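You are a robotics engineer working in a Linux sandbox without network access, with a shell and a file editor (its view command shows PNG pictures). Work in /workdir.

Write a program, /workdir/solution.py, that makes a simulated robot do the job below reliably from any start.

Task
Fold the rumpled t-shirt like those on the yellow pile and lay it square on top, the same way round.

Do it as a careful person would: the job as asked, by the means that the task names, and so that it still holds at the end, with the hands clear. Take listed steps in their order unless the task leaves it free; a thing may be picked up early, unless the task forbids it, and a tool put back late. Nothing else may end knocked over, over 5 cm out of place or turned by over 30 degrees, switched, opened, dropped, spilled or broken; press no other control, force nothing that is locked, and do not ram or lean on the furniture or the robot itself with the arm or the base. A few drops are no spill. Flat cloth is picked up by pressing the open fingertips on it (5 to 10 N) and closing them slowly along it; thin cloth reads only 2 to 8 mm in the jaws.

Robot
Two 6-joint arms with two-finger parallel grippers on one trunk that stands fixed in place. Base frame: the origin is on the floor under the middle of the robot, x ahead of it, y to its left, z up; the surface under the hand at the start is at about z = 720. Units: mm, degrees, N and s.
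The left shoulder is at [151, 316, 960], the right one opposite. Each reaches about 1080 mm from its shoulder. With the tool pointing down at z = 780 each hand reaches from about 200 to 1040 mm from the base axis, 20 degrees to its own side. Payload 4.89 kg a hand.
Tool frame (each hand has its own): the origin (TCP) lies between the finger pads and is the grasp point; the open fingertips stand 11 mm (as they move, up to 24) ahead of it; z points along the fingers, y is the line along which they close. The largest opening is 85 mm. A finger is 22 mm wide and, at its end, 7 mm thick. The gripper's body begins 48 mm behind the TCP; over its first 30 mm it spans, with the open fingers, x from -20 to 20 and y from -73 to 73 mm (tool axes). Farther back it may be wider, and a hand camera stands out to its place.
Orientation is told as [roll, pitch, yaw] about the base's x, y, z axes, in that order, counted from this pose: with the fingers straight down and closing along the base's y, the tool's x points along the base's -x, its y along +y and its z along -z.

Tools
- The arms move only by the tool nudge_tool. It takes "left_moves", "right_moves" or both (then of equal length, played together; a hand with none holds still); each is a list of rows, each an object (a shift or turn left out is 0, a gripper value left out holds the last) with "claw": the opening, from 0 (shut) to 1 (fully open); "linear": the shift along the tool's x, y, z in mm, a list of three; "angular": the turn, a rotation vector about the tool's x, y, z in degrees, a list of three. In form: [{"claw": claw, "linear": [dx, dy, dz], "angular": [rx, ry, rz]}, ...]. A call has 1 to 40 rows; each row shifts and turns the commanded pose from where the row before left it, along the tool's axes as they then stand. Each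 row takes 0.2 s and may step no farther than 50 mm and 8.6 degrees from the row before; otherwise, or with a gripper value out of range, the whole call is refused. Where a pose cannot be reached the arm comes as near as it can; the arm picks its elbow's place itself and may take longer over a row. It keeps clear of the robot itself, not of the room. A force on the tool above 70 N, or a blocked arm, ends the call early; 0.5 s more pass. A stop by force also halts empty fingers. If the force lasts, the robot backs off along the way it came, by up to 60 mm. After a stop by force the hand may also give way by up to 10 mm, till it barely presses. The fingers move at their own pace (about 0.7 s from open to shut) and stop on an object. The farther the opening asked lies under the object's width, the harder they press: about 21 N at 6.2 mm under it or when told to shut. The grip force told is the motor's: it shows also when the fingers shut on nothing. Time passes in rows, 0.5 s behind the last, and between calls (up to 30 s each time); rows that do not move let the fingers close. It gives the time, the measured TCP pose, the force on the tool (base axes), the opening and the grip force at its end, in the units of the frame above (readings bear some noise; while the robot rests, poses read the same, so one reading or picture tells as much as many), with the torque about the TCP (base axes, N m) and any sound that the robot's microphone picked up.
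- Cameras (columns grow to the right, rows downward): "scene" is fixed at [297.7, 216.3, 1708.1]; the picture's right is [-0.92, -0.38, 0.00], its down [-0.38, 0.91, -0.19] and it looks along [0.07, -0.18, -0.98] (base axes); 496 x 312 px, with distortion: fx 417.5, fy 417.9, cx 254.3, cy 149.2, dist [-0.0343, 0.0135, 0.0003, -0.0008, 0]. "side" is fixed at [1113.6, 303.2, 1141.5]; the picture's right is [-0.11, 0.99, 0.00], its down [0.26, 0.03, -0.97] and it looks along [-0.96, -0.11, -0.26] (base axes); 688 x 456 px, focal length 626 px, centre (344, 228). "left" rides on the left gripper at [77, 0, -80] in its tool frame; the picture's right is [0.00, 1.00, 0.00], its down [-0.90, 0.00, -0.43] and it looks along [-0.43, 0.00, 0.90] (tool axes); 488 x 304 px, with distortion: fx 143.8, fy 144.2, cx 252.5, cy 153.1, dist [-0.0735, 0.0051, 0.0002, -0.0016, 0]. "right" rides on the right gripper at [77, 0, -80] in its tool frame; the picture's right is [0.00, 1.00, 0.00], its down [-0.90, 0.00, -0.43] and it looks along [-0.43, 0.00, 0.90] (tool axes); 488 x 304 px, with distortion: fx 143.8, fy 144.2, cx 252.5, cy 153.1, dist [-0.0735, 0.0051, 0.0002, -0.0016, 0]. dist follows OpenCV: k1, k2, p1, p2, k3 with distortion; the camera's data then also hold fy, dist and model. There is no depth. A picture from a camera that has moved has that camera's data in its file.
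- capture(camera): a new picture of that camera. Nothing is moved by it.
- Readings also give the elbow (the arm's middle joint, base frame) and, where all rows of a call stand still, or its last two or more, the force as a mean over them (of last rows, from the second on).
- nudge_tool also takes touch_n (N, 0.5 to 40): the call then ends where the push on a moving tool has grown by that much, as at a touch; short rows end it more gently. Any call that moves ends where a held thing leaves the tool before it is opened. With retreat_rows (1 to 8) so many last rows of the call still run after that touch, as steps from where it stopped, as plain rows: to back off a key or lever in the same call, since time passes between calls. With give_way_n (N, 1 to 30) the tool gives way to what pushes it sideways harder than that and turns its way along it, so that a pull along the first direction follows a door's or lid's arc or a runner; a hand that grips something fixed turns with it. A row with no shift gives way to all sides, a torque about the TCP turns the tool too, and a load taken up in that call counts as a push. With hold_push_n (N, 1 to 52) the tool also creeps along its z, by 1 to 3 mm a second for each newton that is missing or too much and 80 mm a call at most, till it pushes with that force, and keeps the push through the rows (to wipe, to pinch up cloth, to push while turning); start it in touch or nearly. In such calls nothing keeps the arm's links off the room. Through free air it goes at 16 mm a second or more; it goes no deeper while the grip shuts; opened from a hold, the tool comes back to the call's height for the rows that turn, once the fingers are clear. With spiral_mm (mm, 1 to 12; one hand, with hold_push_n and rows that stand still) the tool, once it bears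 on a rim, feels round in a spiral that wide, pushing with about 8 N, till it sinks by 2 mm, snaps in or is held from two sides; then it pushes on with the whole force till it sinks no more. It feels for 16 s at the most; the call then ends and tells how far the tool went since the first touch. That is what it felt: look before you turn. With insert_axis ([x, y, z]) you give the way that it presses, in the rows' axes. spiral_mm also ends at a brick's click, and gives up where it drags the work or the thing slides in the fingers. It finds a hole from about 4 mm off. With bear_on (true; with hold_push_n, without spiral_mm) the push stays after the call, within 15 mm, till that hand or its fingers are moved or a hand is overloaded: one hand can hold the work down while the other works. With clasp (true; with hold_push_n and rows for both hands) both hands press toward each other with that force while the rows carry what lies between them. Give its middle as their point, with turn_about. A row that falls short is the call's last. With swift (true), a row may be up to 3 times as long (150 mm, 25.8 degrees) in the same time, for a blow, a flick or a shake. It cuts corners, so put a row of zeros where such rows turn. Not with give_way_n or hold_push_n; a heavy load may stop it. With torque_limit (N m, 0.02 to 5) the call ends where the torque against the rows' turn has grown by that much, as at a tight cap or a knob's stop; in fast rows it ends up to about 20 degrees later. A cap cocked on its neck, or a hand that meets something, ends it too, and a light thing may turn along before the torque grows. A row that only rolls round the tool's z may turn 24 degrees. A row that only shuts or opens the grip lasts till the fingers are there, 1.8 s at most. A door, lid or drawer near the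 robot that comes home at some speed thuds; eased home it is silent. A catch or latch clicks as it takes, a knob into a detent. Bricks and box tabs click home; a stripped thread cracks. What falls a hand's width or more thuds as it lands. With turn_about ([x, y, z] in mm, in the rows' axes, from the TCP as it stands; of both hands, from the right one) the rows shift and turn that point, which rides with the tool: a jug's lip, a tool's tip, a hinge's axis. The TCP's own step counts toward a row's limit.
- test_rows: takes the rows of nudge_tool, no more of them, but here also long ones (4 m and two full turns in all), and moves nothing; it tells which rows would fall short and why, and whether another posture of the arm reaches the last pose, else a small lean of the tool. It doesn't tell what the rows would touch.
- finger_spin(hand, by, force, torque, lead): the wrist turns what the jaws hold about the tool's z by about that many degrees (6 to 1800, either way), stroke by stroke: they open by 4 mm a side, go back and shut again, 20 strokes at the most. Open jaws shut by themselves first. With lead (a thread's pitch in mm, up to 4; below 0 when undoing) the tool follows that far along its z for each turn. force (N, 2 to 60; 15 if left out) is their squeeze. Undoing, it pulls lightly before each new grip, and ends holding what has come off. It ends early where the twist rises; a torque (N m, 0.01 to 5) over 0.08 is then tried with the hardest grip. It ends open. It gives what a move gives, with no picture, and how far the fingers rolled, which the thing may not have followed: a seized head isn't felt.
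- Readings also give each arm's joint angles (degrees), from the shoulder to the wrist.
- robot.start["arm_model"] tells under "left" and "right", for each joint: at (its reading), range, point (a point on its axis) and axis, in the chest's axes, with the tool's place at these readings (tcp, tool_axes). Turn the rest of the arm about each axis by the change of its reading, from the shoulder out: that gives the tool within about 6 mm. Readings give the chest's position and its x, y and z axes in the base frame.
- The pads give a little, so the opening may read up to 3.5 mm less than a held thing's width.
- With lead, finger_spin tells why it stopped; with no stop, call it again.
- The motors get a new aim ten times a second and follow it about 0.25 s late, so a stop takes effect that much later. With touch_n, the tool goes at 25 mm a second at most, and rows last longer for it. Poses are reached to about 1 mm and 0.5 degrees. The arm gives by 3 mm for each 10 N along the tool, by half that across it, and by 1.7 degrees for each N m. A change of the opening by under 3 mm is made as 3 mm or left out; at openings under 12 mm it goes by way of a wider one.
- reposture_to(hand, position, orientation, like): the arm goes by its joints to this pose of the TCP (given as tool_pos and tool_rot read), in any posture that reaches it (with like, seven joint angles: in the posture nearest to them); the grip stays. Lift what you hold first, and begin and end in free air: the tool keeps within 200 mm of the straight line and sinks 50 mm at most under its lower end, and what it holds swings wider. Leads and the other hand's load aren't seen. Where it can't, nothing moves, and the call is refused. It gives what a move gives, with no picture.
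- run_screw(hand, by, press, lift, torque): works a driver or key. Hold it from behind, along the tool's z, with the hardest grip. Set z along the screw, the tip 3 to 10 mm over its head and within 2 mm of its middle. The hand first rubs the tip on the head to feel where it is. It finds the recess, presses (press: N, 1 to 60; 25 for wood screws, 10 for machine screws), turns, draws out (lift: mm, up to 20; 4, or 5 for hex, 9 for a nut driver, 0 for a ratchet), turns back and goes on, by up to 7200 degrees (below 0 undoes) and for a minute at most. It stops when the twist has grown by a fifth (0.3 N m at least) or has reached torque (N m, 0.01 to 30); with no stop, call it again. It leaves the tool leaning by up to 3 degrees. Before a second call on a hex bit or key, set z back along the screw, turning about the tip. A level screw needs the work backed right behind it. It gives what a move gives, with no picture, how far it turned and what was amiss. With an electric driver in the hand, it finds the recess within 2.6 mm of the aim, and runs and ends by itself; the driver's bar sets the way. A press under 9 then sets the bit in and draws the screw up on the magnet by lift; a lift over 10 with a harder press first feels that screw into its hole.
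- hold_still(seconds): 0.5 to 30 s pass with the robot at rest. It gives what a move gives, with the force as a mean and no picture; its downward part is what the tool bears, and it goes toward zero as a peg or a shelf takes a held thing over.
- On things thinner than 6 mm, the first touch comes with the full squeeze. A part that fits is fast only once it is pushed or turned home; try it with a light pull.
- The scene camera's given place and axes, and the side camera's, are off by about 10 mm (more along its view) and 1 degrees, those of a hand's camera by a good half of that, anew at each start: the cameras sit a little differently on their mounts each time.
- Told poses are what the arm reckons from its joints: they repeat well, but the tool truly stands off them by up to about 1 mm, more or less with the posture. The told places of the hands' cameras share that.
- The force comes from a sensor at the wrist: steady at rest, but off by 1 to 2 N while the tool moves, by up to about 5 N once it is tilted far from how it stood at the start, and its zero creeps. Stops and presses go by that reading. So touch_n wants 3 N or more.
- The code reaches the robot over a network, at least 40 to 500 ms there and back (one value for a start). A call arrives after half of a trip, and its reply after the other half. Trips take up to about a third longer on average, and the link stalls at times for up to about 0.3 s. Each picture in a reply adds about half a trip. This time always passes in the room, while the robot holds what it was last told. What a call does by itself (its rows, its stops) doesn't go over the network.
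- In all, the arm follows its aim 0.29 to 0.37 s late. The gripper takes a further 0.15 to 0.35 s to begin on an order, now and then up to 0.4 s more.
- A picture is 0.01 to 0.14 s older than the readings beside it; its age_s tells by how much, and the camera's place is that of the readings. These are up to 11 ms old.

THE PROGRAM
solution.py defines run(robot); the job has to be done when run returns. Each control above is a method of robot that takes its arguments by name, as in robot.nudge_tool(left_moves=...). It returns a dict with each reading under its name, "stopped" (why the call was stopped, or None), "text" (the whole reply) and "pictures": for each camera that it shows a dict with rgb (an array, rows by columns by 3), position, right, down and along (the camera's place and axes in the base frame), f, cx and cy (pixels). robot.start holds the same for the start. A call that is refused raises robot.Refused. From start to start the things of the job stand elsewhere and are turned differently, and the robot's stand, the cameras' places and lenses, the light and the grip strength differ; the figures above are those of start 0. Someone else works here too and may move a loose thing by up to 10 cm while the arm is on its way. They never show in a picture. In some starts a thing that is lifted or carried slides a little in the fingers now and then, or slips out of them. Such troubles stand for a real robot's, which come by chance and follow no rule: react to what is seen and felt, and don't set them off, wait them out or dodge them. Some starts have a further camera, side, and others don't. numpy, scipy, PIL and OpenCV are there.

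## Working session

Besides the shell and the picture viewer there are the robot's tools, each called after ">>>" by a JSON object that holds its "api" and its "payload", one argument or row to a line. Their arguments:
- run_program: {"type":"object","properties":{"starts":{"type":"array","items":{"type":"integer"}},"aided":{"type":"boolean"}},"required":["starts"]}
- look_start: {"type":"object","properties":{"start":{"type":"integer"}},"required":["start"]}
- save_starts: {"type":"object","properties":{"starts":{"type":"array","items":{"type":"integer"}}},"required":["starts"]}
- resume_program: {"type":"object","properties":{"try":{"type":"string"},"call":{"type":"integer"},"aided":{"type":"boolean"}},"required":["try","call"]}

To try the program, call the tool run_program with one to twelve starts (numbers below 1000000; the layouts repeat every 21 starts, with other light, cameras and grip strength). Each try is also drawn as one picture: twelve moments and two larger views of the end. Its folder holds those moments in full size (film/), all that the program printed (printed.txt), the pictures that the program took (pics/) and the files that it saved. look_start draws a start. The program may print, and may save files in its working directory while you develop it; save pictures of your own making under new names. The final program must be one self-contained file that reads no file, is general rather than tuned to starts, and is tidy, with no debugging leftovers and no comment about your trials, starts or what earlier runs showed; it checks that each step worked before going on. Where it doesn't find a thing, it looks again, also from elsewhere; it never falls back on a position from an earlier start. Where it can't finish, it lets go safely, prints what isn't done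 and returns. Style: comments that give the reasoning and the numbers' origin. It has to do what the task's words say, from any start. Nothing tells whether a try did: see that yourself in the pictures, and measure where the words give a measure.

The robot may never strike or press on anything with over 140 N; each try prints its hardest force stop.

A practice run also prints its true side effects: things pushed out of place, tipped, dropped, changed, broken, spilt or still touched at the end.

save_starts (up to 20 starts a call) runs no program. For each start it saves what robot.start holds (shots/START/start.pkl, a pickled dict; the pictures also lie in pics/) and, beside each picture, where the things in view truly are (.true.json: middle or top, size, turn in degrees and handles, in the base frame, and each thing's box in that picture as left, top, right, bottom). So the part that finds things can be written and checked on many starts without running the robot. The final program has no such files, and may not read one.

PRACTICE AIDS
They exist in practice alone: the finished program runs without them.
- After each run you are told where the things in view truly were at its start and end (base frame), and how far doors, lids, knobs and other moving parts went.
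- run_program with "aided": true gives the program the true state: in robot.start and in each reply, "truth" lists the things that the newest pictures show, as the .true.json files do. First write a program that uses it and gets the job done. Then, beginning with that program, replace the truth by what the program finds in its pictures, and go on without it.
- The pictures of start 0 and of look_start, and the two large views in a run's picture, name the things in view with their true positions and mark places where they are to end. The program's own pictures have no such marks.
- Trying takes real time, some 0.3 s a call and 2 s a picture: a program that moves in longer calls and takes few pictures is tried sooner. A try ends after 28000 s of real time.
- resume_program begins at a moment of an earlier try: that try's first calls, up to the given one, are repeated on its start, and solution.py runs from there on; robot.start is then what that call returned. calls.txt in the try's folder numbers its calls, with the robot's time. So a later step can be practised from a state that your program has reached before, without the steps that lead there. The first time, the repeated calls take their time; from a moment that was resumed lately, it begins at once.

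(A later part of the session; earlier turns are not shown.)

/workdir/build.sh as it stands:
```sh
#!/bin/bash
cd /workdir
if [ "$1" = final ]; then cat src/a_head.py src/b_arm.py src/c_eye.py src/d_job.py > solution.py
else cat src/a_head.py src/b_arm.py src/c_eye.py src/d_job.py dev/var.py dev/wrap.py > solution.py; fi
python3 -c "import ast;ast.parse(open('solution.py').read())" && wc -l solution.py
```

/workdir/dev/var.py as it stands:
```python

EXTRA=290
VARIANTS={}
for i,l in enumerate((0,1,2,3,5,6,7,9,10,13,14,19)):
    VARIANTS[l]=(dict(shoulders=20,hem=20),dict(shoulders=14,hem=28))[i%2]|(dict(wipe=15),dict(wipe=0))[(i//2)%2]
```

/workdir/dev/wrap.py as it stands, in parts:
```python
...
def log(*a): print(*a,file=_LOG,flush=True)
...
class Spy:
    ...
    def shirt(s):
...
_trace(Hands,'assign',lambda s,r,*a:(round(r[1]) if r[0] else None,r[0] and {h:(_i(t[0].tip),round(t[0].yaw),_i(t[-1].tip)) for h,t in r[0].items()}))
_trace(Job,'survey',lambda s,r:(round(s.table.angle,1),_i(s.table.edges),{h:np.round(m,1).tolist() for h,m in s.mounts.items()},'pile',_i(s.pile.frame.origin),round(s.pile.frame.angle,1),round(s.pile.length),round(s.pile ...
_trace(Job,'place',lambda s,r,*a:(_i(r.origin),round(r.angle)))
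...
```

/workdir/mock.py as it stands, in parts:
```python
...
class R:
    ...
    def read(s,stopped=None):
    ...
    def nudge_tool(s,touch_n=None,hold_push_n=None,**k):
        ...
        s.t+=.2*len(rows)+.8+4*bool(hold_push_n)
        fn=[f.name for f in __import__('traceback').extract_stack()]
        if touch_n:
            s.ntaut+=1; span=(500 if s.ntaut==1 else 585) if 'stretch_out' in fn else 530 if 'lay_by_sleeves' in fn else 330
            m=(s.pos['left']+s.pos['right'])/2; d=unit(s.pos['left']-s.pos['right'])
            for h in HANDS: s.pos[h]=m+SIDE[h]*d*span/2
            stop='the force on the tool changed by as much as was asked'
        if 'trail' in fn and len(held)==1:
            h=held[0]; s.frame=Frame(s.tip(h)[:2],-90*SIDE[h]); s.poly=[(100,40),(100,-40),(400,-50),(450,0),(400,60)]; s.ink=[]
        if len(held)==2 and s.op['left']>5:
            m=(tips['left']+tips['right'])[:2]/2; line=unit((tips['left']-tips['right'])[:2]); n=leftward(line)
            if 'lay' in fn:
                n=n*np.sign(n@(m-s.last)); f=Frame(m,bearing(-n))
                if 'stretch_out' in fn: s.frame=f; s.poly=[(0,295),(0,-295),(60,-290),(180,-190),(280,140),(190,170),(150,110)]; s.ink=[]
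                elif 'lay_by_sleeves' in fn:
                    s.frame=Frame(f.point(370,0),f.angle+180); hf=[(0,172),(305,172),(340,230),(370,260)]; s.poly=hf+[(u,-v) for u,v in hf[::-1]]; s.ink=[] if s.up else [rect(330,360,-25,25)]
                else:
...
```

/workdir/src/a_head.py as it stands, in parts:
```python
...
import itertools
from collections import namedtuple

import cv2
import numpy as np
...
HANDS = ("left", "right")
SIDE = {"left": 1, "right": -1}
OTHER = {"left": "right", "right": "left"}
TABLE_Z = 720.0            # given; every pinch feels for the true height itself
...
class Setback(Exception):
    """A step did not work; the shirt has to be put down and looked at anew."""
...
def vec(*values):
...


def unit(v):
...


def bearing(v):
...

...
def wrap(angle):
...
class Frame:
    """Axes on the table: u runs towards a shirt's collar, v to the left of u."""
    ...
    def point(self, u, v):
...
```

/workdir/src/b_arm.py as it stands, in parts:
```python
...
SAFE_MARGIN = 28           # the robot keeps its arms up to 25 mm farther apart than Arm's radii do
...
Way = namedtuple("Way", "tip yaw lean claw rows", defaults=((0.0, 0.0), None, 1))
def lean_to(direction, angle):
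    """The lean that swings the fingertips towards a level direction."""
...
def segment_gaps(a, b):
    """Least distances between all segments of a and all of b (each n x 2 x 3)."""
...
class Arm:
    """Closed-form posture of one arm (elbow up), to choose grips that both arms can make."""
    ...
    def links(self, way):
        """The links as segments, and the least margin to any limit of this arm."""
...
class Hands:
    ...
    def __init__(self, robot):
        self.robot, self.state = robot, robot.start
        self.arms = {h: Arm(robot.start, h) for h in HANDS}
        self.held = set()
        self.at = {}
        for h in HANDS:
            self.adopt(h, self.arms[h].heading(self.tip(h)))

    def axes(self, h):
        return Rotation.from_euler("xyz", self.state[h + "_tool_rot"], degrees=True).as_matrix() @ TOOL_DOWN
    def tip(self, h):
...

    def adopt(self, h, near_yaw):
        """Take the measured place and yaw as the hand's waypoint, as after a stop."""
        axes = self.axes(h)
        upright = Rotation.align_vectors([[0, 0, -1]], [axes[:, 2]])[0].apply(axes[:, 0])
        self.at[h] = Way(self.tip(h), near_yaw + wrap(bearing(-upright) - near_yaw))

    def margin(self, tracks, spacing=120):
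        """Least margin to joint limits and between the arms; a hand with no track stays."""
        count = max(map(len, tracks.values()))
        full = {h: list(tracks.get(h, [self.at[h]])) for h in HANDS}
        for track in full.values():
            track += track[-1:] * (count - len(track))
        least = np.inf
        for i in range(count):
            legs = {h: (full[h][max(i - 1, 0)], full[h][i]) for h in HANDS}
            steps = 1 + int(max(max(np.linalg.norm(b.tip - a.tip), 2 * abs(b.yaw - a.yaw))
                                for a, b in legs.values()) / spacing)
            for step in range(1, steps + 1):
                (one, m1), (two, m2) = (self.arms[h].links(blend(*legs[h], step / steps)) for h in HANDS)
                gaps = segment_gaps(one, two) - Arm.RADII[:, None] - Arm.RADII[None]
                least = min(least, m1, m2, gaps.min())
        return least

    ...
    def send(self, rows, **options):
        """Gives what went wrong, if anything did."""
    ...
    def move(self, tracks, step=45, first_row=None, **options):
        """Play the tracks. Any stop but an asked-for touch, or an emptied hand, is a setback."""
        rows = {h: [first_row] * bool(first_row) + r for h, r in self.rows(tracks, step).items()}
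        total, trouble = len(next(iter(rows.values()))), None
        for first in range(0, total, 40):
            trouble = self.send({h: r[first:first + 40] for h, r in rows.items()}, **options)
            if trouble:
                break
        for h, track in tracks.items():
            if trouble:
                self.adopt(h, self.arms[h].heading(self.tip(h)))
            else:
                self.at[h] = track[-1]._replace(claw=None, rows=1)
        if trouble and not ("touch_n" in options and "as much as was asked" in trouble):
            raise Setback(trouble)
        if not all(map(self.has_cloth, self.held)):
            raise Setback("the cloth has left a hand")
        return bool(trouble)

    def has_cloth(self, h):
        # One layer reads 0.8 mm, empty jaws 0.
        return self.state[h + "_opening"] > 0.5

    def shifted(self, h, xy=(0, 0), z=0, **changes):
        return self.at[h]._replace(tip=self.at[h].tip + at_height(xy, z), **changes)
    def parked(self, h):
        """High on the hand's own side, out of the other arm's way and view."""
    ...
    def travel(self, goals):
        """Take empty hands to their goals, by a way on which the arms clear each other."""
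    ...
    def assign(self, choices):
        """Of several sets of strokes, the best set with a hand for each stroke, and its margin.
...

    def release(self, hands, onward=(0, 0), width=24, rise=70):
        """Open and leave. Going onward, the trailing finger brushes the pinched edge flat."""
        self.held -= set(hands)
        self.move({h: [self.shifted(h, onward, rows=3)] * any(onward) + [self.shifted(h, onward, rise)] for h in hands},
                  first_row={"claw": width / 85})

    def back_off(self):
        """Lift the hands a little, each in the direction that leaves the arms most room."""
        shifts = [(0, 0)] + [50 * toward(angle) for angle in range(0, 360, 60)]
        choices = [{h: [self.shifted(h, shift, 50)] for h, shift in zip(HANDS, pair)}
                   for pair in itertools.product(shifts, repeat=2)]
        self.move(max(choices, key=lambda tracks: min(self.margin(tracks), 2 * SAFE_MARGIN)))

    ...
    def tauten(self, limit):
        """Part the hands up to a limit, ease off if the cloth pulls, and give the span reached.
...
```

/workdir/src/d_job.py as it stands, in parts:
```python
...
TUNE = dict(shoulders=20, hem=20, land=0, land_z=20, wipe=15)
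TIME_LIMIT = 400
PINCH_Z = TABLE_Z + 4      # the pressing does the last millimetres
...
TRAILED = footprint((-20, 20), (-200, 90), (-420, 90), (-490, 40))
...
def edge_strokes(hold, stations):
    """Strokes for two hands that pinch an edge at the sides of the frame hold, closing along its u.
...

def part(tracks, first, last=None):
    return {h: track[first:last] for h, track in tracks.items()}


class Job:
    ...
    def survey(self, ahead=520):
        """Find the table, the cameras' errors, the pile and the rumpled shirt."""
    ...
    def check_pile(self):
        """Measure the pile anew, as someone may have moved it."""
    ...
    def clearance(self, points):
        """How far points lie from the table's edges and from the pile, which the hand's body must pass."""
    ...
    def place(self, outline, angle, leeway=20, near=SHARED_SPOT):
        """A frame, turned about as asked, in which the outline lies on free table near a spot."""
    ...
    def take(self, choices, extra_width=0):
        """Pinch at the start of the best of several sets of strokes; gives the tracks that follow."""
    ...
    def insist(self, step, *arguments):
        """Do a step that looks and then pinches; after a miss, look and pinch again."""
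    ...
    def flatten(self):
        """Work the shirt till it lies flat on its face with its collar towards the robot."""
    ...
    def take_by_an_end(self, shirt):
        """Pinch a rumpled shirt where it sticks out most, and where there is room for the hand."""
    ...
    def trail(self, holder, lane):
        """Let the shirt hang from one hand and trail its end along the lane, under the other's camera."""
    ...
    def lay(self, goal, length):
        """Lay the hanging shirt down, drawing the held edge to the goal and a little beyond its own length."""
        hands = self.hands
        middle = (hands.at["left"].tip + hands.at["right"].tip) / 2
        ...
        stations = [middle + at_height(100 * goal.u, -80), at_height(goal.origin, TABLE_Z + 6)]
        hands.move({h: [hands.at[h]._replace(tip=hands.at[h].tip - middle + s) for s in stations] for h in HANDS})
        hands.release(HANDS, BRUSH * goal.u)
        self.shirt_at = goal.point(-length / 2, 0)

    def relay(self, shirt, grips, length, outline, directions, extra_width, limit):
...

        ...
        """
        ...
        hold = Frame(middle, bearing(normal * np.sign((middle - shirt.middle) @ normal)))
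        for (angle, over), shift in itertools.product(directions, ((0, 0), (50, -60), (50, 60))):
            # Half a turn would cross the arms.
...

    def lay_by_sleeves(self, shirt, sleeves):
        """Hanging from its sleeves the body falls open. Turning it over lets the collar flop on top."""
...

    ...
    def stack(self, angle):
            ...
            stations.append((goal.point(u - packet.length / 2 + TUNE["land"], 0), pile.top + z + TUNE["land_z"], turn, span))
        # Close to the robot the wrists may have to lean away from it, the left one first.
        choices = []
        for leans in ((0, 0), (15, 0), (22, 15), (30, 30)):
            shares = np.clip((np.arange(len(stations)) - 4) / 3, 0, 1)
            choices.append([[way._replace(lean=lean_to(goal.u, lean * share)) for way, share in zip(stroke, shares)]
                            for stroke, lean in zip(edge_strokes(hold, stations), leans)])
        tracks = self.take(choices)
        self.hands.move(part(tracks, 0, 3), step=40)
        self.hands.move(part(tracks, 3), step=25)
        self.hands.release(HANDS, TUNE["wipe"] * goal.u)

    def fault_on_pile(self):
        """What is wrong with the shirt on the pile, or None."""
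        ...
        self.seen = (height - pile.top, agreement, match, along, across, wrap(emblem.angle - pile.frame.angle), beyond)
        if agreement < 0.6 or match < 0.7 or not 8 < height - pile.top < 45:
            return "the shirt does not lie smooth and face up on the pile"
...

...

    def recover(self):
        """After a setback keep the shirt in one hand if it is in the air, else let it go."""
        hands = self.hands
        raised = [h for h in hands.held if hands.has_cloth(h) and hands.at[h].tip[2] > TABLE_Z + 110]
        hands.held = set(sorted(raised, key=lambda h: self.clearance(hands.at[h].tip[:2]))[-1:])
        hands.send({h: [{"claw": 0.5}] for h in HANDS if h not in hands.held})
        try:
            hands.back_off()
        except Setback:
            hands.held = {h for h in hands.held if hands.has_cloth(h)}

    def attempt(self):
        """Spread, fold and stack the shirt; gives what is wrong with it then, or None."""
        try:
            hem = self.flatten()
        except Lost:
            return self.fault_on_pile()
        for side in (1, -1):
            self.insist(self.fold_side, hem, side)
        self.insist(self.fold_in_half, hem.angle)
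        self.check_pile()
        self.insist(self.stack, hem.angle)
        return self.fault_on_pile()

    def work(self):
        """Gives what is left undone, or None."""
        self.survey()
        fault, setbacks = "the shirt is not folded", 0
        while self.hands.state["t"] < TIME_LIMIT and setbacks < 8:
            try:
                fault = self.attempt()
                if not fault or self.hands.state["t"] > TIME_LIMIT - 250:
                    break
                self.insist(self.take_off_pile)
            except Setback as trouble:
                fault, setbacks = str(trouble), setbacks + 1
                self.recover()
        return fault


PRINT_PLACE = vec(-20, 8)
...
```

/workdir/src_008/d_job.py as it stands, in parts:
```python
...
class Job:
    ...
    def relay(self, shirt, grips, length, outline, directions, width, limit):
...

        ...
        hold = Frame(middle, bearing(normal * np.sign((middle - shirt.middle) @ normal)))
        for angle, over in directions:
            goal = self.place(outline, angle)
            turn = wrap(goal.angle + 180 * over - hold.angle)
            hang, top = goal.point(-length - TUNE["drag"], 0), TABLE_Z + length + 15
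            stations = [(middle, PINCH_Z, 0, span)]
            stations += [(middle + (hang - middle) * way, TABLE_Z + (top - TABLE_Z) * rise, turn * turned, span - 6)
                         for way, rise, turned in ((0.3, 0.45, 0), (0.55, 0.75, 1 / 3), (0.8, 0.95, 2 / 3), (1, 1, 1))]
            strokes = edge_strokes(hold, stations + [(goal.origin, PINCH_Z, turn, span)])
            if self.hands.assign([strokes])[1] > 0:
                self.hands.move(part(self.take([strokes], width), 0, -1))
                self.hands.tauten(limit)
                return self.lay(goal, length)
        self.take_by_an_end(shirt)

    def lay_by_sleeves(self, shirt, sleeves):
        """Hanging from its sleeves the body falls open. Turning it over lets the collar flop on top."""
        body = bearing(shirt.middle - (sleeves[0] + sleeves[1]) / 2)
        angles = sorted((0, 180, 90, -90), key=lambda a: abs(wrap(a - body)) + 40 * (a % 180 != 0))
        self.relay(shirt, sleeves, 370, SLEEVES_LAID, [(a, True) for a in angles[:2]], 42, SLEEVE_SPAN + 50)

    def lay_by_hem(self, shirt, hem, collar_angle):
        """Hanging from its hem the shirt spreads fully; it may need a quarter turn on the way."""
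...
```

```bash
cd /workdir && python3 - <<'E'
p='src/d_job.py'; s=open(p).read()
s=s.replace('''        # Close to the robot the wrists''','''        # The opened fingers rise from the foot and leave over the shirt.
        foot = stations[-1][0]
        stations += [(foot + TUNE["wipe"] * goal.u, pile.top + 55, turn, span), (pile.frame.origin, pile.top + 130, turn, span)]
        # Close to the robot the wrists''')
s=s.replace('''            shares = np.clip((np.arange(len(stations)) - 4) / 3, 0, 1)
''','''            shares = np.interp(range(len(stations)), (4, 7, 10, 11), (0, 1, 1, 0))
''')
s=s.replace('''        self.hands.move(part(tracks, 3), step=25)
        self.hands.release(HANDS, TUNE["wipe"] * goal.u)
''','''        self.hands.move(part(tracks, 3, -2), step=25)
        self.hands.let_go(part(tracks, -2))
''')
open(p,'w').write(s)
p='src/b_arm.py'; s=open(p).read()
a=s.index('    def release(self'); b=s.index('    def back_off(self')
s=s[:a]+'''    def let_go(self, tracks, width=24):
        """Open, in a row of its own so that the fingers are there in time, and play the tracks."""
        self.held -= set(tracks)
        self.move(tracks, first_row={"claw": width / 85})

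    def release(self, hands, onward=(0, 0), width=24, rise=70):
        """Open and rise. Going onward first, the trailing finger brushes the pinched edge flat."""
        self.let_go({h: [self.shifted(h, onward, rows=3)] * any(onward) + [self.shifted(h, onward, rise)]
                     for h in hands}, width)

'''+s[b:]
open(p,'w').write(s)
E
./build.sh; for l in 0 1 2 3 5 6 7 9 10 11 12 13 14 15 18 19 20; do for f in 0; do echo "== $l $f"; python3 mock.py $l $f 2>&1 | grep -v "^table\|shoulders\|^The shirt\|^\[" ; grep -E "<assign>" tmp/mock/log.txt | sed 's/, .*//; s/.*(//' | tr '\n' ' '; grep SETBACK tmp/mock/log.txt | head -3; done; done
```

```text
1362 solution.py
== 0 0
cpu 10.1 t 324
301 294 267 231 231 26 12 12 14 0 6 88 88 71 71 92 49 54 31 231 267 == 1 0
cpu 10.3 t 325
301 298 257 243 243 19 0 0 10 -8 -7 98 98 113 113 96 58 54 50 301 257 == 2 0
TIGHT ['flatten', 'lay_by_hem', 'relay', 'move'] (29, 'cam-upper', 18)
TIGHT ['flatten', 'lay_by_hem', 'relay', 'tauten', 'move'] (-5, 'cam-upper', 0)
TIGHT ['flatten', 'lay_by_hem', 'relay', 'tauten', 'move'] (20, 'cam-upper', 0)
cpu 9.4 t 323
301 308 243 247 247 29 29 59 59 62 46 57 49 301 243 == 3 0
TIGHT ['insist', 'stack', 'let_go', 'move'] (17, 'w2-w1', 4)
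cpu 10.4 t 323
301 289 264 211 211 15 -5 -2 9 -4 -9 109 109 74 74 98 98 54 17 301 264 == 5 0
cpu 9.7 t 324
301 294 260 217 217 15 -8 -2 10 -22 -8 101 101 122 122 95 66 54 53 301 260 == 6 0
Not done: the shirt's end is not in sight
cpu 6.7 t 120
301   <stretch_out> SETBACK the shirt's end is not in sight
  <flatten> SETBACK the shirt's end is not in sight
  <stretch_out> SETBACK the shirt's end is not in sight
== 7 0
cpu 8.8 t 324
301 289 267 223 223 23 61 61 60 60 71 65 56 52 301 267 == 9 0
cpu 9.5 t 323
302 283 270 211 211 -22 -4 2 -8 -5 -4 120 120 65 65 91 67 54 56 302 270 == 10 0
TIGHT ['flatten', 'lay_by_hem', 'relay', 'tauten', 'move'] (0, 'cam-upper', 0)
TIGHT ['flatten', 'lay_by_hem', 'relay', 'tauten', 'move'] (23, 'cam-upper', 0)
cpu 9.1 t 331
302 312 244 214 214 31 31 55 55 82 42 54 53 302 244 == 11 0
11 None
TIGHT ['insist', 'fold_side', 'look', 'view_over', 'travel', 'move'] (28, 'fore-w2', 3)
cpu 10.1 t 325
301 307 247 247 247 26 6 6 13 -4 -4 88 88 47 47 53 94 57 46 301 247 == 12 0
12 None
cpu 10.2 t 325
301 297 315 227 227 16 0 0 10 -4 -4 101 101 88 88 124 175 57 48 301 315 == 13 0
cpu 10.3 t 325
301 241 297 238 238 13 -5 -5 18 -2 -2 101 101 81 81 96 112 56 57 301 297 == 14 0
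cpu 10.3 t 326
301 307 246 195 195 24 13 13 15 -11 -3 89 89 87 87 92 51 56 55 301 246 == 15 0
15 None
cpu 11.1 t 326
301 301 254 203 203 13 9 9 14 6 6 101 101 77 77 129 187 57 59 301 253 == 18 0
18 None
cpu 11.0 t 322
301 241 300 246 246 19 -2 -2 6 -19 -19 98 98 112 112 88 59 54 55 301 300 == 19 0
cpu 10.0 t 322
301 290 264 218 218 16 -4 -2 9 -4 -9 105 105 92 92 100 68 54 35 301 264 == 20 0
20 None
cpu 10.0 t 324
301 289 264 195 195 17 5 -2 11 -16 -9 105 105 78 78 96 96 54 42 301 264 
```

```bash
cd /workdir && python3 - <<'E'
p='src/b_arm.py'; s=open(p).read()
s=s.replace('''            self.adopt(h, self.arms[h].heading(self.tip(h)))

    def axes''','''            self.adopt(h)

    def axes''')
a=s.index('    def adopt(self'); b=s.index('    def margin(self')
s=s[:a]+'''    def adopt(self, h, lean=(0.0, 0.0)):
        """Take the measured place and yaw as the hand's waypoint, as after a stop."""
        axes, heading = self.axes(h), self.arms[h].heading(self.tip(h))
        upright = Rotation.align_vectors([[0, 0, -1]], [axes[:, 2]])[0].apply(axes[:, 0])
        self.at[h] = Way(self.tip(h), heading + wrap(bearing(-upright) - heading), lean)

'''+s[b:]
a=s.index('        for h, track in tracks.items():\n            if trouble:'); b=s.index('    def has_cloth(self')
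s=s[:a]+'''        if trouble and not ("touch_n" in options and "as much as was asked" in trouble):
            for h in tracks:
                self.adopt(h)
            raise Setback(trouble)
        for h, track in tracks.items():
            self.at[h] = track[-1]._replace(tip=self.tip(h) if trouble else track[-1].tip, claw=None, rows=1)
        if not all(map(self.has_cloth, self.held)):
            raise Setback("the cloth has left a hand")
        return bool(trouble)

'''+s[b:]
s=s.replace("def adopt(self, h, lean=(0.0, 0.0)):","def adopt(self, h):").replace("heading), lean)","heading))")
open(p,'w').write(s)

p='src/d_job.py'; s=open(p).read()
s=s.replace("(4, 7, 10, 11), (0, 1, 1, 0))","(4, 7), (0, 1))")
s=s.replace('''        hands.move({h: [hands.at[h]._replace(tip=hands.at[h].tip - middle + s) for s in stations] for h in HANDS})
''','''        hands.move({h: [way._replace(tip=way.tip - middle + stations[0]), Way(way.tip - middle + stations[1], way.yaw)]
                    for h, way in hands.at.items()})
''')
a=s.index('        for (angle, over), shift in'); b=s.index('    def lay_by_sleeves')
s=s[:a]+'''        for angle, over in directions:
            # Half a turn would cross the arms.
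            if abs(wrap(angle + 180 * over - hold.angle)) > 140:
                continue
            goal = self.place(outline, angle)
            turn = wrap(goal.angle + 180 * over - hold.angle)
            hang, top = goal.point(-length - 40, 0), length + 15
            stations = [(middle, PINCH_Z, 0, span)]
            stations += [(middle + (hang - middle) * way, TABLE_Z + top * rise, turn * turned, span - 6)
                         for way, rise, turned in ((0.3, 0.45, 0), (0.55, 0.75, 1 / 3), (0.8, 0.95, 2 / 3), (1, 1, 1))]
            stations += [(goal.point(-length + 60, 0), TABLE_Z + top - 80, turn, span), (goal.origin, PINCH_Z, turn, span)]
            # Where the shirt hangs far to one side, leaning both tools keeps the wrists nearer the middle.
            choices = [leant(edge_strokes(hold, stations), -goal.u, (lean, lean), (0, 0, 0.3, 0.7, 1, 1, 0))
                       for lean in (0, 20, 40)]
            if self.hands.assign(choices)[1] > SAFE_MARGIN:
                self.hands.move(part(self.take(choices, extra_width), 0, -2))
                self.hands.tauten(limit)
                return self.lay(goal, length)
        self.take_by_an_end(shirt)

'''+s[b:]
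a=s.index('        choices = []\n        for leans'); b=s.index('        self.hands.move(part(tracks, 0, 3), step=40)')
s=s[:a]+'''        shares = np.interp(range(len(stations)), (4, 7), (0, 1))
        tracks = self.take([leant(edge_strokes(hold, stations), goal.u, leans, shares)
                            for leans in ((0, 0), (15, 0), (22, 15), (30, 30))])
'''+s[b:]
s=s.replace('''def part(tracks''','''def leant(strokes, direction, angles, shares):
    """The strokes with the fingertips swung one way: by an angle for each stroke, times a share for each waypoint."""
    return [[way._replace(lean=lean_to(direction, angle * share)) for way, share in zip(stroke, shares)]
            for stroke, angle in zip(strokes, angles)]


def part(tracks''')
a=s.index('    def recover(self'); 
s=s[:a]+'''    def recover(self):
        """After a setback keep the shirt in one hand if it is in the air, else let it go."""
        hands = self.hands
        raised = [h for h in hands.held if hands.has_cloth(h) and hands.at[h].tip[2] > TABLE_Z + 110]
        hands.held = set(sorted(raised, key=lambda h: self.clearance(hands.at[h].tip[:2]))[-1:])
        hands.send({h: [{"claw": 0.5}] for h in HANDS if h not in hands.held})
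        with suppress(Setback):
            hands.back_off()
        hands.held = set(filter(hands.has_cloth, hands.held))

    def put_down(self):
        """Lower a shirt that hangs from one hand onto the free middle of the table."""
        hands = self.hands
        for holder in list(hands.held):
            lane = self.place(TRAILED, 90 * SIDE[holder], 30)
            with suppress(Setback):
                self.trail(holder, lane)
                hands.move({holder: [hands.shifted(holder, -120 * lane.u, -170)]})
                hands.release([holder])

    def attempt(self):
        """Spread, fold and stack the shirt; gives what is wrong with it then, or None."""
        try:
            hem = self.flatten()
        except Lost:
            return self.fault_on_pile()
        for side in (1, -1):
            self.insist(self.fold_side, hem, side)
        self.insist(self.fold_in_half, hem.angle)
        self.check_pile()
        self.insist(self.stack, hem.angle)
        return self.fault_on_pile()

    def work(self):
        """Gives what is left undone, or None."""
        fault, setbacks = "the shirt is not folded", 0
        while self.hands.state["t"] < TIME_LIMIT and setbacks < 10:
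            try:
                if not self.pile:
                    # Each further survey looks from elsewhere.
                    self.survey(520 + 90 * (setbacks % 3))
                fault = self.attempt()
                if not fault or fault == MISSING or self.hands.state["t"] > TIME_LIMIT - 250:
                    break
                self.insist(self.take_off_pile)
            except Setback as trouble:
                repeated, fault, setbacks = fault == str(trouble), str(trouble), setbacks + 1
                self.recover()
                if repeated:
                    self.put_down()
        return fault

    def leave(self):
        self.put_down()
        with suppress(Setback):
            self.hands.travel({h: self.hands.parked(h) for h in HANDS})


PRINT_PLACE = vec(-20, 8)
MISSING = "the shirt is neither on the table nor on the pile"


def run(robot):
    job = Job(robot)
    fault = job.work()
    job.leave()
    print("Not done: " + fault if fault else "The shirt lies folded on the pile.")
'''
s=s.replace('''        if agreement < 0.6 or match < 0.7 or not 8 < height - pile.top < 45:''','''        if agreement > 0.6 and match > 0.7 and height < pile.top + 8:
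            return MISSING
        if agreement < 0.6 or match < 0.7 or height > pile.top + 45:''')
open(p,'w').write(s)
p='src/a_head.py'; s=open(p).read()
s=s.replace("from collections import namedtuple\n","from collections import namedtuple\nfrom contextlib import suppress\n")
open(p,'w').write(s)
p='mock.py'; s=open(p).read()
s=s.replace("s.frame=Frame(s.tip(h)[:2],-90*SIDE[h]); s.poly=[(100,40)","s.frame=Frame(s.tip(h)[:2],bearing(s.tip(OTHER[h])-s.tip(h)-vec(68,0,0))); s.poly=[(100,40)")
open(p,'w').write(s)
E
./build.sh; for l in 0 2 3 5 6 9 10 13 18 19 20; do for f in 0; do echo "== $l $f"; python3 mock.py $l $f 2>&1 | grep -v "^table\|shoulders\|^The shirt\|^\[" ; grep -E "<assign>" tmp/mock/log.txt | sed 's/, .*//; s/.*(//' | tr '\n' ' '; grep "<place>" tmp/mock/log.txt | sed 's/.*>//' | tr -d "'\n"; grep SETBACK tmp/mock/log.txt | head -3; done; done
```

```text
1391 solution.py
== 0 0
lution.py", line 1303, in run
    fault = job.work()
  File "/workdir/solution.py", line 1279, in work
    self.survey(520 + 90 * (setbacks % 3))
    ~~~~~~~~~~~^^^^^^^^^^^^^^^^^^^^^^^^^^^
  File "/workdir/solution.py", line 1351, in traced
    if fmt: log(f'  <{name}>',fmt(self,r,*a))
                              ~~~^^^^^^^^^^^
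TypeError: <lambda>() takes 2 positional arguments but 3 were given

cpu 2.8 t 20
== 2 0
lution.py", line 1303, in run
    fault = job.work()
  File "/workdir/solution.py", line 1279, in work
    self.survey(520 + 90 * (setbacks % 3))
    ~~~~~~~~~~~^^^^^^^^^^^^^^^^^^^^^^^^^^^
  File "/workdir/solution.py", line 1351, in traced
    if fmt: log(f'  <{name}>',fmt(self,r,*a))
                              ~~~^^^^^^^^^^^
TypeError: <lambda>() takes 2 positional arguments but 3 were given

cpu 2.3 t 19
== 3 0
lution.py", line 1303, in run
    fault = job.work()
  File "/workdir/solution.py", line 1279, in work
    self.survey(520 + 90 * (setbacks % 3))
    ~~~~~~~~~~~^^^^^^^^^^^^^^^^^^^^^^^^^^^
  File "/workdir/solution.py", line 1351, in traced
    if fmt: log(f'  <{name}>',fmt(self,r,*a))
                              ~~~^^^^^^^^^^^
TypeError: <lambda>() takes 2 positional arguments but 3 were given

cpu 2.5 t 20
== 5 0
lution.py", line 1303, in run
    fault = job.work()
  File "/workdir/solution.py", line 1279, in work
    self.survey(520 + 90 * (setbacks % 3))
    ~~~~~~~~~~~^^^^^^^^^^^^^^^^^^^^^^^^^^^
  File "/workdir/solution.py", line 1351, in traced
    if fmt: log(f'  <{name}>',fmt(self,r,*a))
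                              ~~~^^^^^^^^^^^
TypeError: <lambda>() takes 2 positional arguments but 3 were given

cpu 2.6 t 20
== 6 0
lution.py", line 1303, in run
    fault = job.work()
  File "/workdir/solution.py", line 1279, in work
    self.survey(520 + 90 * (setbacks % 3))
    ~~~~~~~~~~~^^^^^^^^^^^^^^^^^^^^^^^^^^^
  File "/workdir/solution.py", line 1351, in traced
    if fmt: log(f'  <{name}>',fmt(self,r,*a))
                              ~~~^^^^^^^^^^^
TypeError: <lambda>() takes 2 positional arguments but 3 were given

cpu 3.0 t 20
== 9 0
lution.py", line 1303, in run
    fault = job.work()
  File "/workdir/solution.py", line 1279, in work
    self.survey(520 + 90 * (setbacks % 3))
    ~~~~~~~~~~~^^^^^^^^^^^^^^^^^^^^^^^^^^^
  File "/workdir/solution.py", line 1351, in traced
    if fmt: log(f'  <{name}>',fmt(self,r,*a))
                              ~~~^^^^^^^^^^^
TypeError: <lambda>() takes 2 positional arguments but 3 were given

cpu 2.5 t 20
== 10 0
lution.py", line 1303, in run
    fault = job.work()
  File "/workdir/solution.py", line 1279, in work
    self.survey(520 + 90 * (setbacks % 3))
    ~~~~~~~~~~~^^^^^^^^^^^^^^^^^^^^^^^^^^^
  File "/workdir/solution.py", line 1351, in traced
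    if fmt: log(f'  <{name}>',fmt(self,r,*a))
                              ~~~^^^^^^^^^^^
TypeError: <lambda>() takes 2 positional arguments but 3 were given

cpu 2.4 t 20
== 13 0
lution.py", line 1303, in run
    fault = job.work()
  File "/workdir/solution.py", line 1279, in work
    self.survey(520 + 90 * (setbacks % 3))
    ~~~~~~~~~~~^^^^^^^^^^^^^^^^^^^^^^^^^^^
  File "/workdir/solution.py", line 1351, in traced
    if fmt: log(f'  <{name}>',fmt(self,r,*a))
                              ~~~^^^^^^^^^^^
TypeError: <lambda>() takes 2 positional arguments but 3 were given

cpu 2.9 t 20
== 18 0
18 None
lution.py", line 1303, in run
    fault = job.work()
  File "/workdir/solution.py", line 1279, in work
    self.survey(520 + 90 * (setbacks % 3))
    ~~~~~~~~~~~^^^^^^^^^^^^^^^^^^^^^^^^^^^
  File "/workdir/solution.py", line 1351, in traced
    if fmt: log(f'  <{name}>',fmt(self,r,*a))
                              ~~~^^^^^^^^^^^
TypeError: <lambda>() takes 2 positional arguments but 3 were given

cpu 3.0 t 19
== 19 0
lution.py", line 1303, in run
    fault = job.work()
  File "/workdir/solution.py", line 1279, in work
    self.survey(520 + 90 * (setbacks % 3))
    ~~~~~~~~~~~^^^^^^^^^^^^^^^^^^^^^^^^^^^
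  File "/workdir/solution.py", line 1351, in traced
    if fmt: log(f'  <{name}>',fmt(self,r,*a))
                              ~~~^^^^^^^^^^^
TypeError: <lambda>() takes 2 positional arguments but 3 were given

cpu 3.4 t 19
== 20 0
20 None
lution.py", line 1303, in run
    fault = job.work()
  File "/workdir/solution.py", line 1279, in work
    self.survey(520 + 90 * (setbacks % 3))
    ~~~~~~~~~~~^^^^^^^^^^^^^^^^^^^^^^^^^^^
  File "/workdir/solution.py", line 1351, in traced
    if fmt: log(f'  <{name}>',fmt(self,r,*a))
                              ~~~^^^^^^^^^^^
TypeError: <lambda>() takes 2 positional arguments but 3 were given

cpu 2.9 t 19
```

```bash
cd /workdir && sed -i "s/_trace(Job,'survey',lambda s,r:/_trace(Job,'survey',lambda s,r,*a:/" dev/wrap.py && cat > mockall.sh <<'E'
f=$1; shift
for l in "$@"; do echo "== $l $f"; python3 mock.py $l $f 2>&1 | grep -v "^table\|shoulders\|^The shirt\|^\[\|None$" | tail -6; grep -E "<assign>" tmp/mock/log.txt | sed 's/, .*//; s/.*(//' | tr '\n' ' '; grep "<place>" tmp/mock/log.txt | sed 's/.*>//' | tr -d "'\n"; echo; grep SETBACK tmp/mock/log.txt | head -3; if grep -q Traceback tmp/mock/log.txt; then break; fi; done
E
./build.sh; bash mockall.sh 0 0 2 3 5 6 9 10 13 18 19 20
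```

```text
1391 solution.py
== 0 0
TIGHT ['flatten', 'lay_by_hem', 'relay', 'tauten', 'move'] (-1, 'upper-cam', 0)
TIGHT ['flatten', 'lay_by_hem', 'relay', 'tauten', 'move'] (28, 'upper-cam', 0)
cpu 9.5 t 322
301 294 267 231 231 26 32 32 100 100 92 49 56 39 231 267  ([725,50], 0) ([560,315], 90) ([550,-225], -90) ([715,40], 0) ([540,318], 90) ([540,-108], -90) ([738,110], 0) ([725,50], 0) ([550,-225], -90)
== 2 0
TIGHT ['flatten', 'lay_by_hem', 'relay', 'move'] (29, 'cam-upper', 18)
TIGHT ['flatten', 'lay_by_hem', 'relay', 'tauten', 'move'] (-5, 'cam-upper', 0)
TIGHT ['flatten', 'lay_by_hem', 'relay', 'tauten', 'move'] (20, 'cam-upper', 0)
cpu 9.4 t 325
301 308 243 247 247 29 29 59 59 62 46 57 53 301 243  ([765,70], 0) ([530,355], 90) ([540,-155], -90) ([755,80], 0) ([540,328], 90) ([754,32], -10) ([765,70], 0) ([540,-155], -90)
== 3 0
cpu 9.8 t 325
301 289 264 211 211 15 18 109 109 74 74 99 99 54 46 301 264  ([725,20], 0) ([540,295], 90) ([540,-215], -90) ([715,10], 0) ([540,258], 90) ([540,-178], -90) ([540,258], 90) ([758,20], 0) ([725,20], 0) ([540,-215], -90)
== 5 0
cpu 9.2 t 327
301 294 260 217 217 15 26 101 101 122 122 94 65 54 53 301 260  ([725,40], 0) ([550,315], 90) ([540,-205], -90) ([715,20], 0) ([550,288], 90) ([540,-148], -90) ([550,288], 90) ([748,50], 0) ([725,40], 0) ([540,-205], -90)
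== 6 0
cpu 8.8 t 329
301 271 324 238 238 21 28 95 95 90 90 128 166 56 53 301 326  ([745,40], 0) ([413,301], 120) ([668,-171], -65) ([755,50], 0) ([540,298], 90) ([540,-138], -90) ([540,298], 90) ([744,-34], -20) ([745,40], 0) ([668,-171], -65)
== 9 0
cpu 8.8 t 325
302 283 270 211 211 -4 3 120 120 60 60 91 66 54 54 302 270  ([754,5], 5) ([540,275], 90) ([540,-235], -90) ([715,10], 0) ([512,244], 100) ([512,-184], -100) ([512,244], 100) ([778,50], 0) ([754,5], 5) ([540,-235], -90)
== 10 0
TIGHT ['flatten', 'lay_by_hem', 'relay', 'tauten', 'move'] (0, 'cam-upper', 0)
TIGHT ['flatten', 'lay_by_hem', 'relay', 'tauten', 'move'] (23, 'cam-upper', 0)
cpu 8.7 t 333
302 312 244 214 214 31 31 55 55 82 42 54 53 302 244  ([735,90], 0) ([540,375], 90) ([540,-135], -90) ([725,80], 0) ([540,338], 90) ([758,140], 0) ([735,90], 0) ([540,-135], -90)
== 13 0
cpu 7.5 t 327
301 248 305 237 237 13 18 101 101 82 82 95 111 56 57 301 305  ([755,40], 0) ([463,300], 110) ([616,-186], -75) ([725,50], 0) ([560,298], 90) ([501,-137], -95) ([560,298], 90) ([717,41], -5) ([755,40], 0) ([616,-186], -75)
== 18 0
cpu 9.8 t 326
301 247 309 246 246 20 6 98 98 116 116 88 59 54 55 301 309  ([745,20], 0) ([453,300], 110) ([616,-196], -75) ([764,15], -5) ([540,288], 90) ([504,-150], -105) ([540,288], 90) ([758,80], 0) ([745,20], 0) ([616,-196], -75)
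== 19 0
cpu 11.2 t 324
301 290 264 218 218 16 21 105 105 92 92 101 68 54 52 301 264  ([725,40], 0) ([540,295], 90) ([540,-215], -90) ([715,20], 0) ([540,268], 90) ([540,-168], -90) ([540,268], 90) ([758,50], 0) ([725,40], 0) ([540,-215], -90)
== 20 0
cpu 9.7 t 327
301 289 264 195 195 17 23 105 105 79 79 95 92 54 57 301 264  ([705,80], 0) ([540,295], 90) ([540,-215], -90) ([715,80], 0) ([540,268], 90) ([530,-168], -90) ([540,268], 90) ([748,30], 0) ([705,80], 0) ([540,-215], -90)
```

```bash
cd /workdir && cat > t_side.py <<'E'
import pickle,numpy as np
exec(''.join(open('/workdir/src/'+f).read() for f in('a_head.py','b_arm.py','c_eye.py','d_job.py')))
st=pickle.load(open('shots/0/start.pkl','rb')); A={h:Arm(st,h) for h in HANDS}
names='shoulder upper fore w1 w2 hand jaws cam'.split()
def gap(w):
    (a,m1),(b,m2)=(A[h].links(w[h]) for h in HANDS)
    g=segment_gaps(a,b)-Arm.RADII[:,None]-Arm.RADII[None]; i,j=np.unravel_index(g.argmin(),g.shape)
    return f'{round(g.min())}:{names[i]}-{names[j]}/{round(min(m1,999))},{round(m2)}'
for y in(-240,-180):
  for yl,yr in((0,0),(0,180),(0,-180),(180,0),(-180,0)):
    print(y,yl,yr,end=' ')
    for lean in((0,0),lean_to(vec(0,-1),30),lean_to(vec(0,-1),50),lean_to(vec(-1,0),20),lean_to(vec(-1,0),35),lean_to(unit(vec(-1,-1)),40)):
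        print(gap(dict(left=Way(vec(365,y,1200),yl,lean),right=Way(vec(715,y,1200),yr))),end='  ')
    print()
print([round(A[h].heading(p)) for h,p in(('left',vec(365,200)),('left',vec(365,-240)),('left',vec(365,280)),('right',vec(365,-120)),('right',vec(715,-240)),('right',vec(715,280)))])
E
python3 t_side.py
```

```text
-240 0 0 -25:cam-upper/305,498  19:cam-upper/356,498  51:cam-upper/346,498  6:cam-upper/253,498  38:cam-upper/266,498  51:cam-upper/393,498  
-240 0 180 -25:cam-upper/305,-18  19:cam-upper/356,-18  51:cam-upper/346,-18  6:cam-upper/253,-18  38:cam-upper/266,-18  51:cam-upper/393,-18  
-240 0 -180 -25:cam-upper/305,-42  19:cam-upper/356,-42  51:cam-upper/346,-42  6:cam-upper/253,-42  38:cam-upper/266,-42  51:cam-upper/393,-42  
-240 180 0 23:hand-upper/-193,498  54:hand-upper/-184,498  64:jaws-upper/-194,498  60:hand-upper/-167,498  63:w2-w2/-137,498  90:jaws-upper/-147,498  
-240 -180 0 23:hand-upper/133,498  54:hand-upper/124,498  64:jaws-upper/134,498  60:hand-upper/107,498  63:w2-w2/77,498  90:jaws-upper/87,498  
-180 0 0 -4:cam-upper/355,439  51:cam-upper/369,439  73:jaws-upper/362,439  20:cam-upper/280,439  45:w2-w1/294,439  75:cam-upper/409,439  
-180 0 180 -4:cam-upper/355,-3  51:cam-upper/369,-3  73:jaws-upper/362,-3  20:cam-upper/280,-3  45:w2-w1/294,-3  75:cam-upper/409,-3  
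-180 0 -180 -4:cam-upper/355,-57  51:cam-upper/369,-57  73:jaws-upper/362,-57  20:cam-upper/280,-57  45:w2-w1/294,-57  75:cam-upper/409,-57  
-180 180 0 32:hand-upper/-185,439  56:jaws-upper/-171,439  73:jaws-upper/-178,439  64:hand-upper/-161,439  45:w2-w1/-132,439  88:jaws-upper/-131,439  
-180 -180 0 32:hand-upper/125,439  56:jaws-upper/111,439  73:jaws-upper/118,439  64:hand-upper/101,439  45:w2-w1/72,439  88:jaws-upper/71,439  
[-15, -55, -1, 26, 4, 39]
```

```bash
cd /workdir && python3 - <<'E'
p='src/d_job.py'; s=open(p).read()
a=s.index('            stations += [(middle + (hang - middle) * way'); b=s.index('            if self.hands.assign(choices)[1]')
s=s[:a]+'''            stations += [(middle + (hang - middle) * way, TABLE_Z + top * rise, turn * turned, span - 6)
                         for way, rise, turned in ((0.3, 0.45, 0), (0.55, 0.75, 1 / 3), (0.8, 0.95, 2 / 3), (1, 1, 1))]
            stations += [(hang, TABLE_Z + top, turn, limit), (goal.origin, PINCH_Z, turn, limit)]
            # Where the shirt hangs to one side, the nearer wrist has to lean away from the other arm.
            outward = unit(vec(-1.01, 0) - goal.u)
            choices = [leant(edge_strokes(hold, stations), outward, leans, (0, 0, 0.4, 0.8, 1, 1, 0))
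                       for leans in ((0, 0), (25, 0), (0, 25), (45, 0), (0, 45))]
'''+s[b:]
open(p,'w').write(s)
E
./build.sh; bash mockall.sh 0 0 2 3 5 6 9 10 13 18 20
```

```text
1392 solution.py
== 0 0
cpu 9.5 t 326
301 294 267 203 203 69 69 57 57 90 48 54 41 231 267  ([725,50], 0) ([560,315], 90) ([550,-225], -90) ([715,40], 0) ([540,318], 90) ([738,110], 0) ([725,50], 0) ([550,-225], -90)
== 2 0
cpu 9.7 t 325
301 308 243 251 251 63 63 59 59 63 47 56 54 301 243  ([765,70], 0) ([530,355], 90) ([540,-155], -90) ([755,80], 0) ([540,328], 90) ([754,32], -10) ([765,70], 0) ([540,-155], -90)
== 3 0
cpu 9.4 t 325
301 289 264 211 211 55 55 95 95 101 98 56 46 301 264  ([725,20], 0) ([540,295], 90) ([540,-215], -90) ([715,10], 0) ([540,258], 90) ([758,20], 0) ([725,20], 0) ([540,-215], -90)
== 5 0
cpu 9.6 t 326
301 294 260 217 217 64 64 81 81 94 65 54 53 301 260  ([725,40], 0) ([550,315], 90) ([540,-205], -90) ([715,20], 0) ([550,288], 90) ([748,50], 0) ([725,40], 0) ([540,-205], -90)
== 6 0
cpu 9.2 t 327
301 271 324 238 238 66 66 67 67 129 165 56 53 301 324  ([745,40], 0) ([413,301], 120) ([668,-171], -65) ([755,50], 0) ([540,298], 90) ([744,-34], -20) ([745,40], 0) ([668,-171], -65)
== 9 0
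cpu 7.9 t 325
302 283 270 211 211 33 33 108 108 91 66 56 56 302 270  ([754,5], 5) ([540,275], 90) ([540,-235], -90) ([715,10], 0) ([512,244], 100) ([778,50], 0) ([754,5], 5) ([540,-235], -90)
== 10 0
cpu 8.8 t 333
302 312 244 193 193 46 46 55 55 82 42 54 53 302 244  ([735,90], 0) ([540,375], 90) ([540,-135], -90) ([725,80], 0) ([540,338], 90) ([758,140], 0) ([735,90], 0) ([540,-135], -90)
== 13 0
cpu 8.1 t 327
301 248 305 214 214 65 65 72 72 95 112 56 57 301 305  ([755,40], 0) ([463,300], 110) ([616,-186], -75) ([725,50], 0) ([560,298], 90) ([717,41], -5) ([755,40], 0) ([616,-186], -75)
== 18 0
cpu 10.3 t 325
301 247 309 253 253 67 67 74 74 88 59 54 45 301 309  ([745,20], 0) ([453,300], 110) ([616,-196], -75) ([764,15], -5) ([540,288], 90) ([758,80], 0) ([745,20], 0) ([616,-196], -75)
== 20 0
cpu 9.5 t 327
301 289 264 174 174 59 59 88 88 93 95 54 59 301 264  ([705,80], 0) ([540,295], 90) ([540,-215], -90) ([715,80], 0) ([540,268], 90) ([748,30], 0) ([705,80], 0) ([540,-215], -90)
```

```bash
cd /workdir && sed -i 's/outward = unit(vec(-1.01, 0) - goal.u)/outward = toward(180 + wrap(goal.angle) \/ 2)/' src/d_job.py && sed -i 's/for i,l in enumerate((.*)):/for i,l in enumerate((11,12,15,16,17,18,20,0,3,6,10,13)):/' dev/var.py && ./build.sh && bash mockall.sh 1 7 12
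```

```text
1392 solution.py
== 7 1
cpu 9.5 t 295
301 289 267 213 213 156 156 68 67 57 52 301 267  ([725,30], 0) ([550,295], 90) ([540,-225], -90) ([715,30], 0) ([734,22], -10) ([725,30], 0) ([540,-225], -90)
== 12 1
TIGHT ['insist', 'fold_side', 'look', 'view_over', 'travel', 'move'] (23, 'fore-w2', 3)
cpu 8.8 t 294
301 297 327 227 227 174 174 51 191 57 47 301 327  ([775,20], 0) ([550,325], 90) ([647,-200], -70) ([775,30], 0) ([744,-44], -20) ([775,20], 0) ([647,-200], -70)
```

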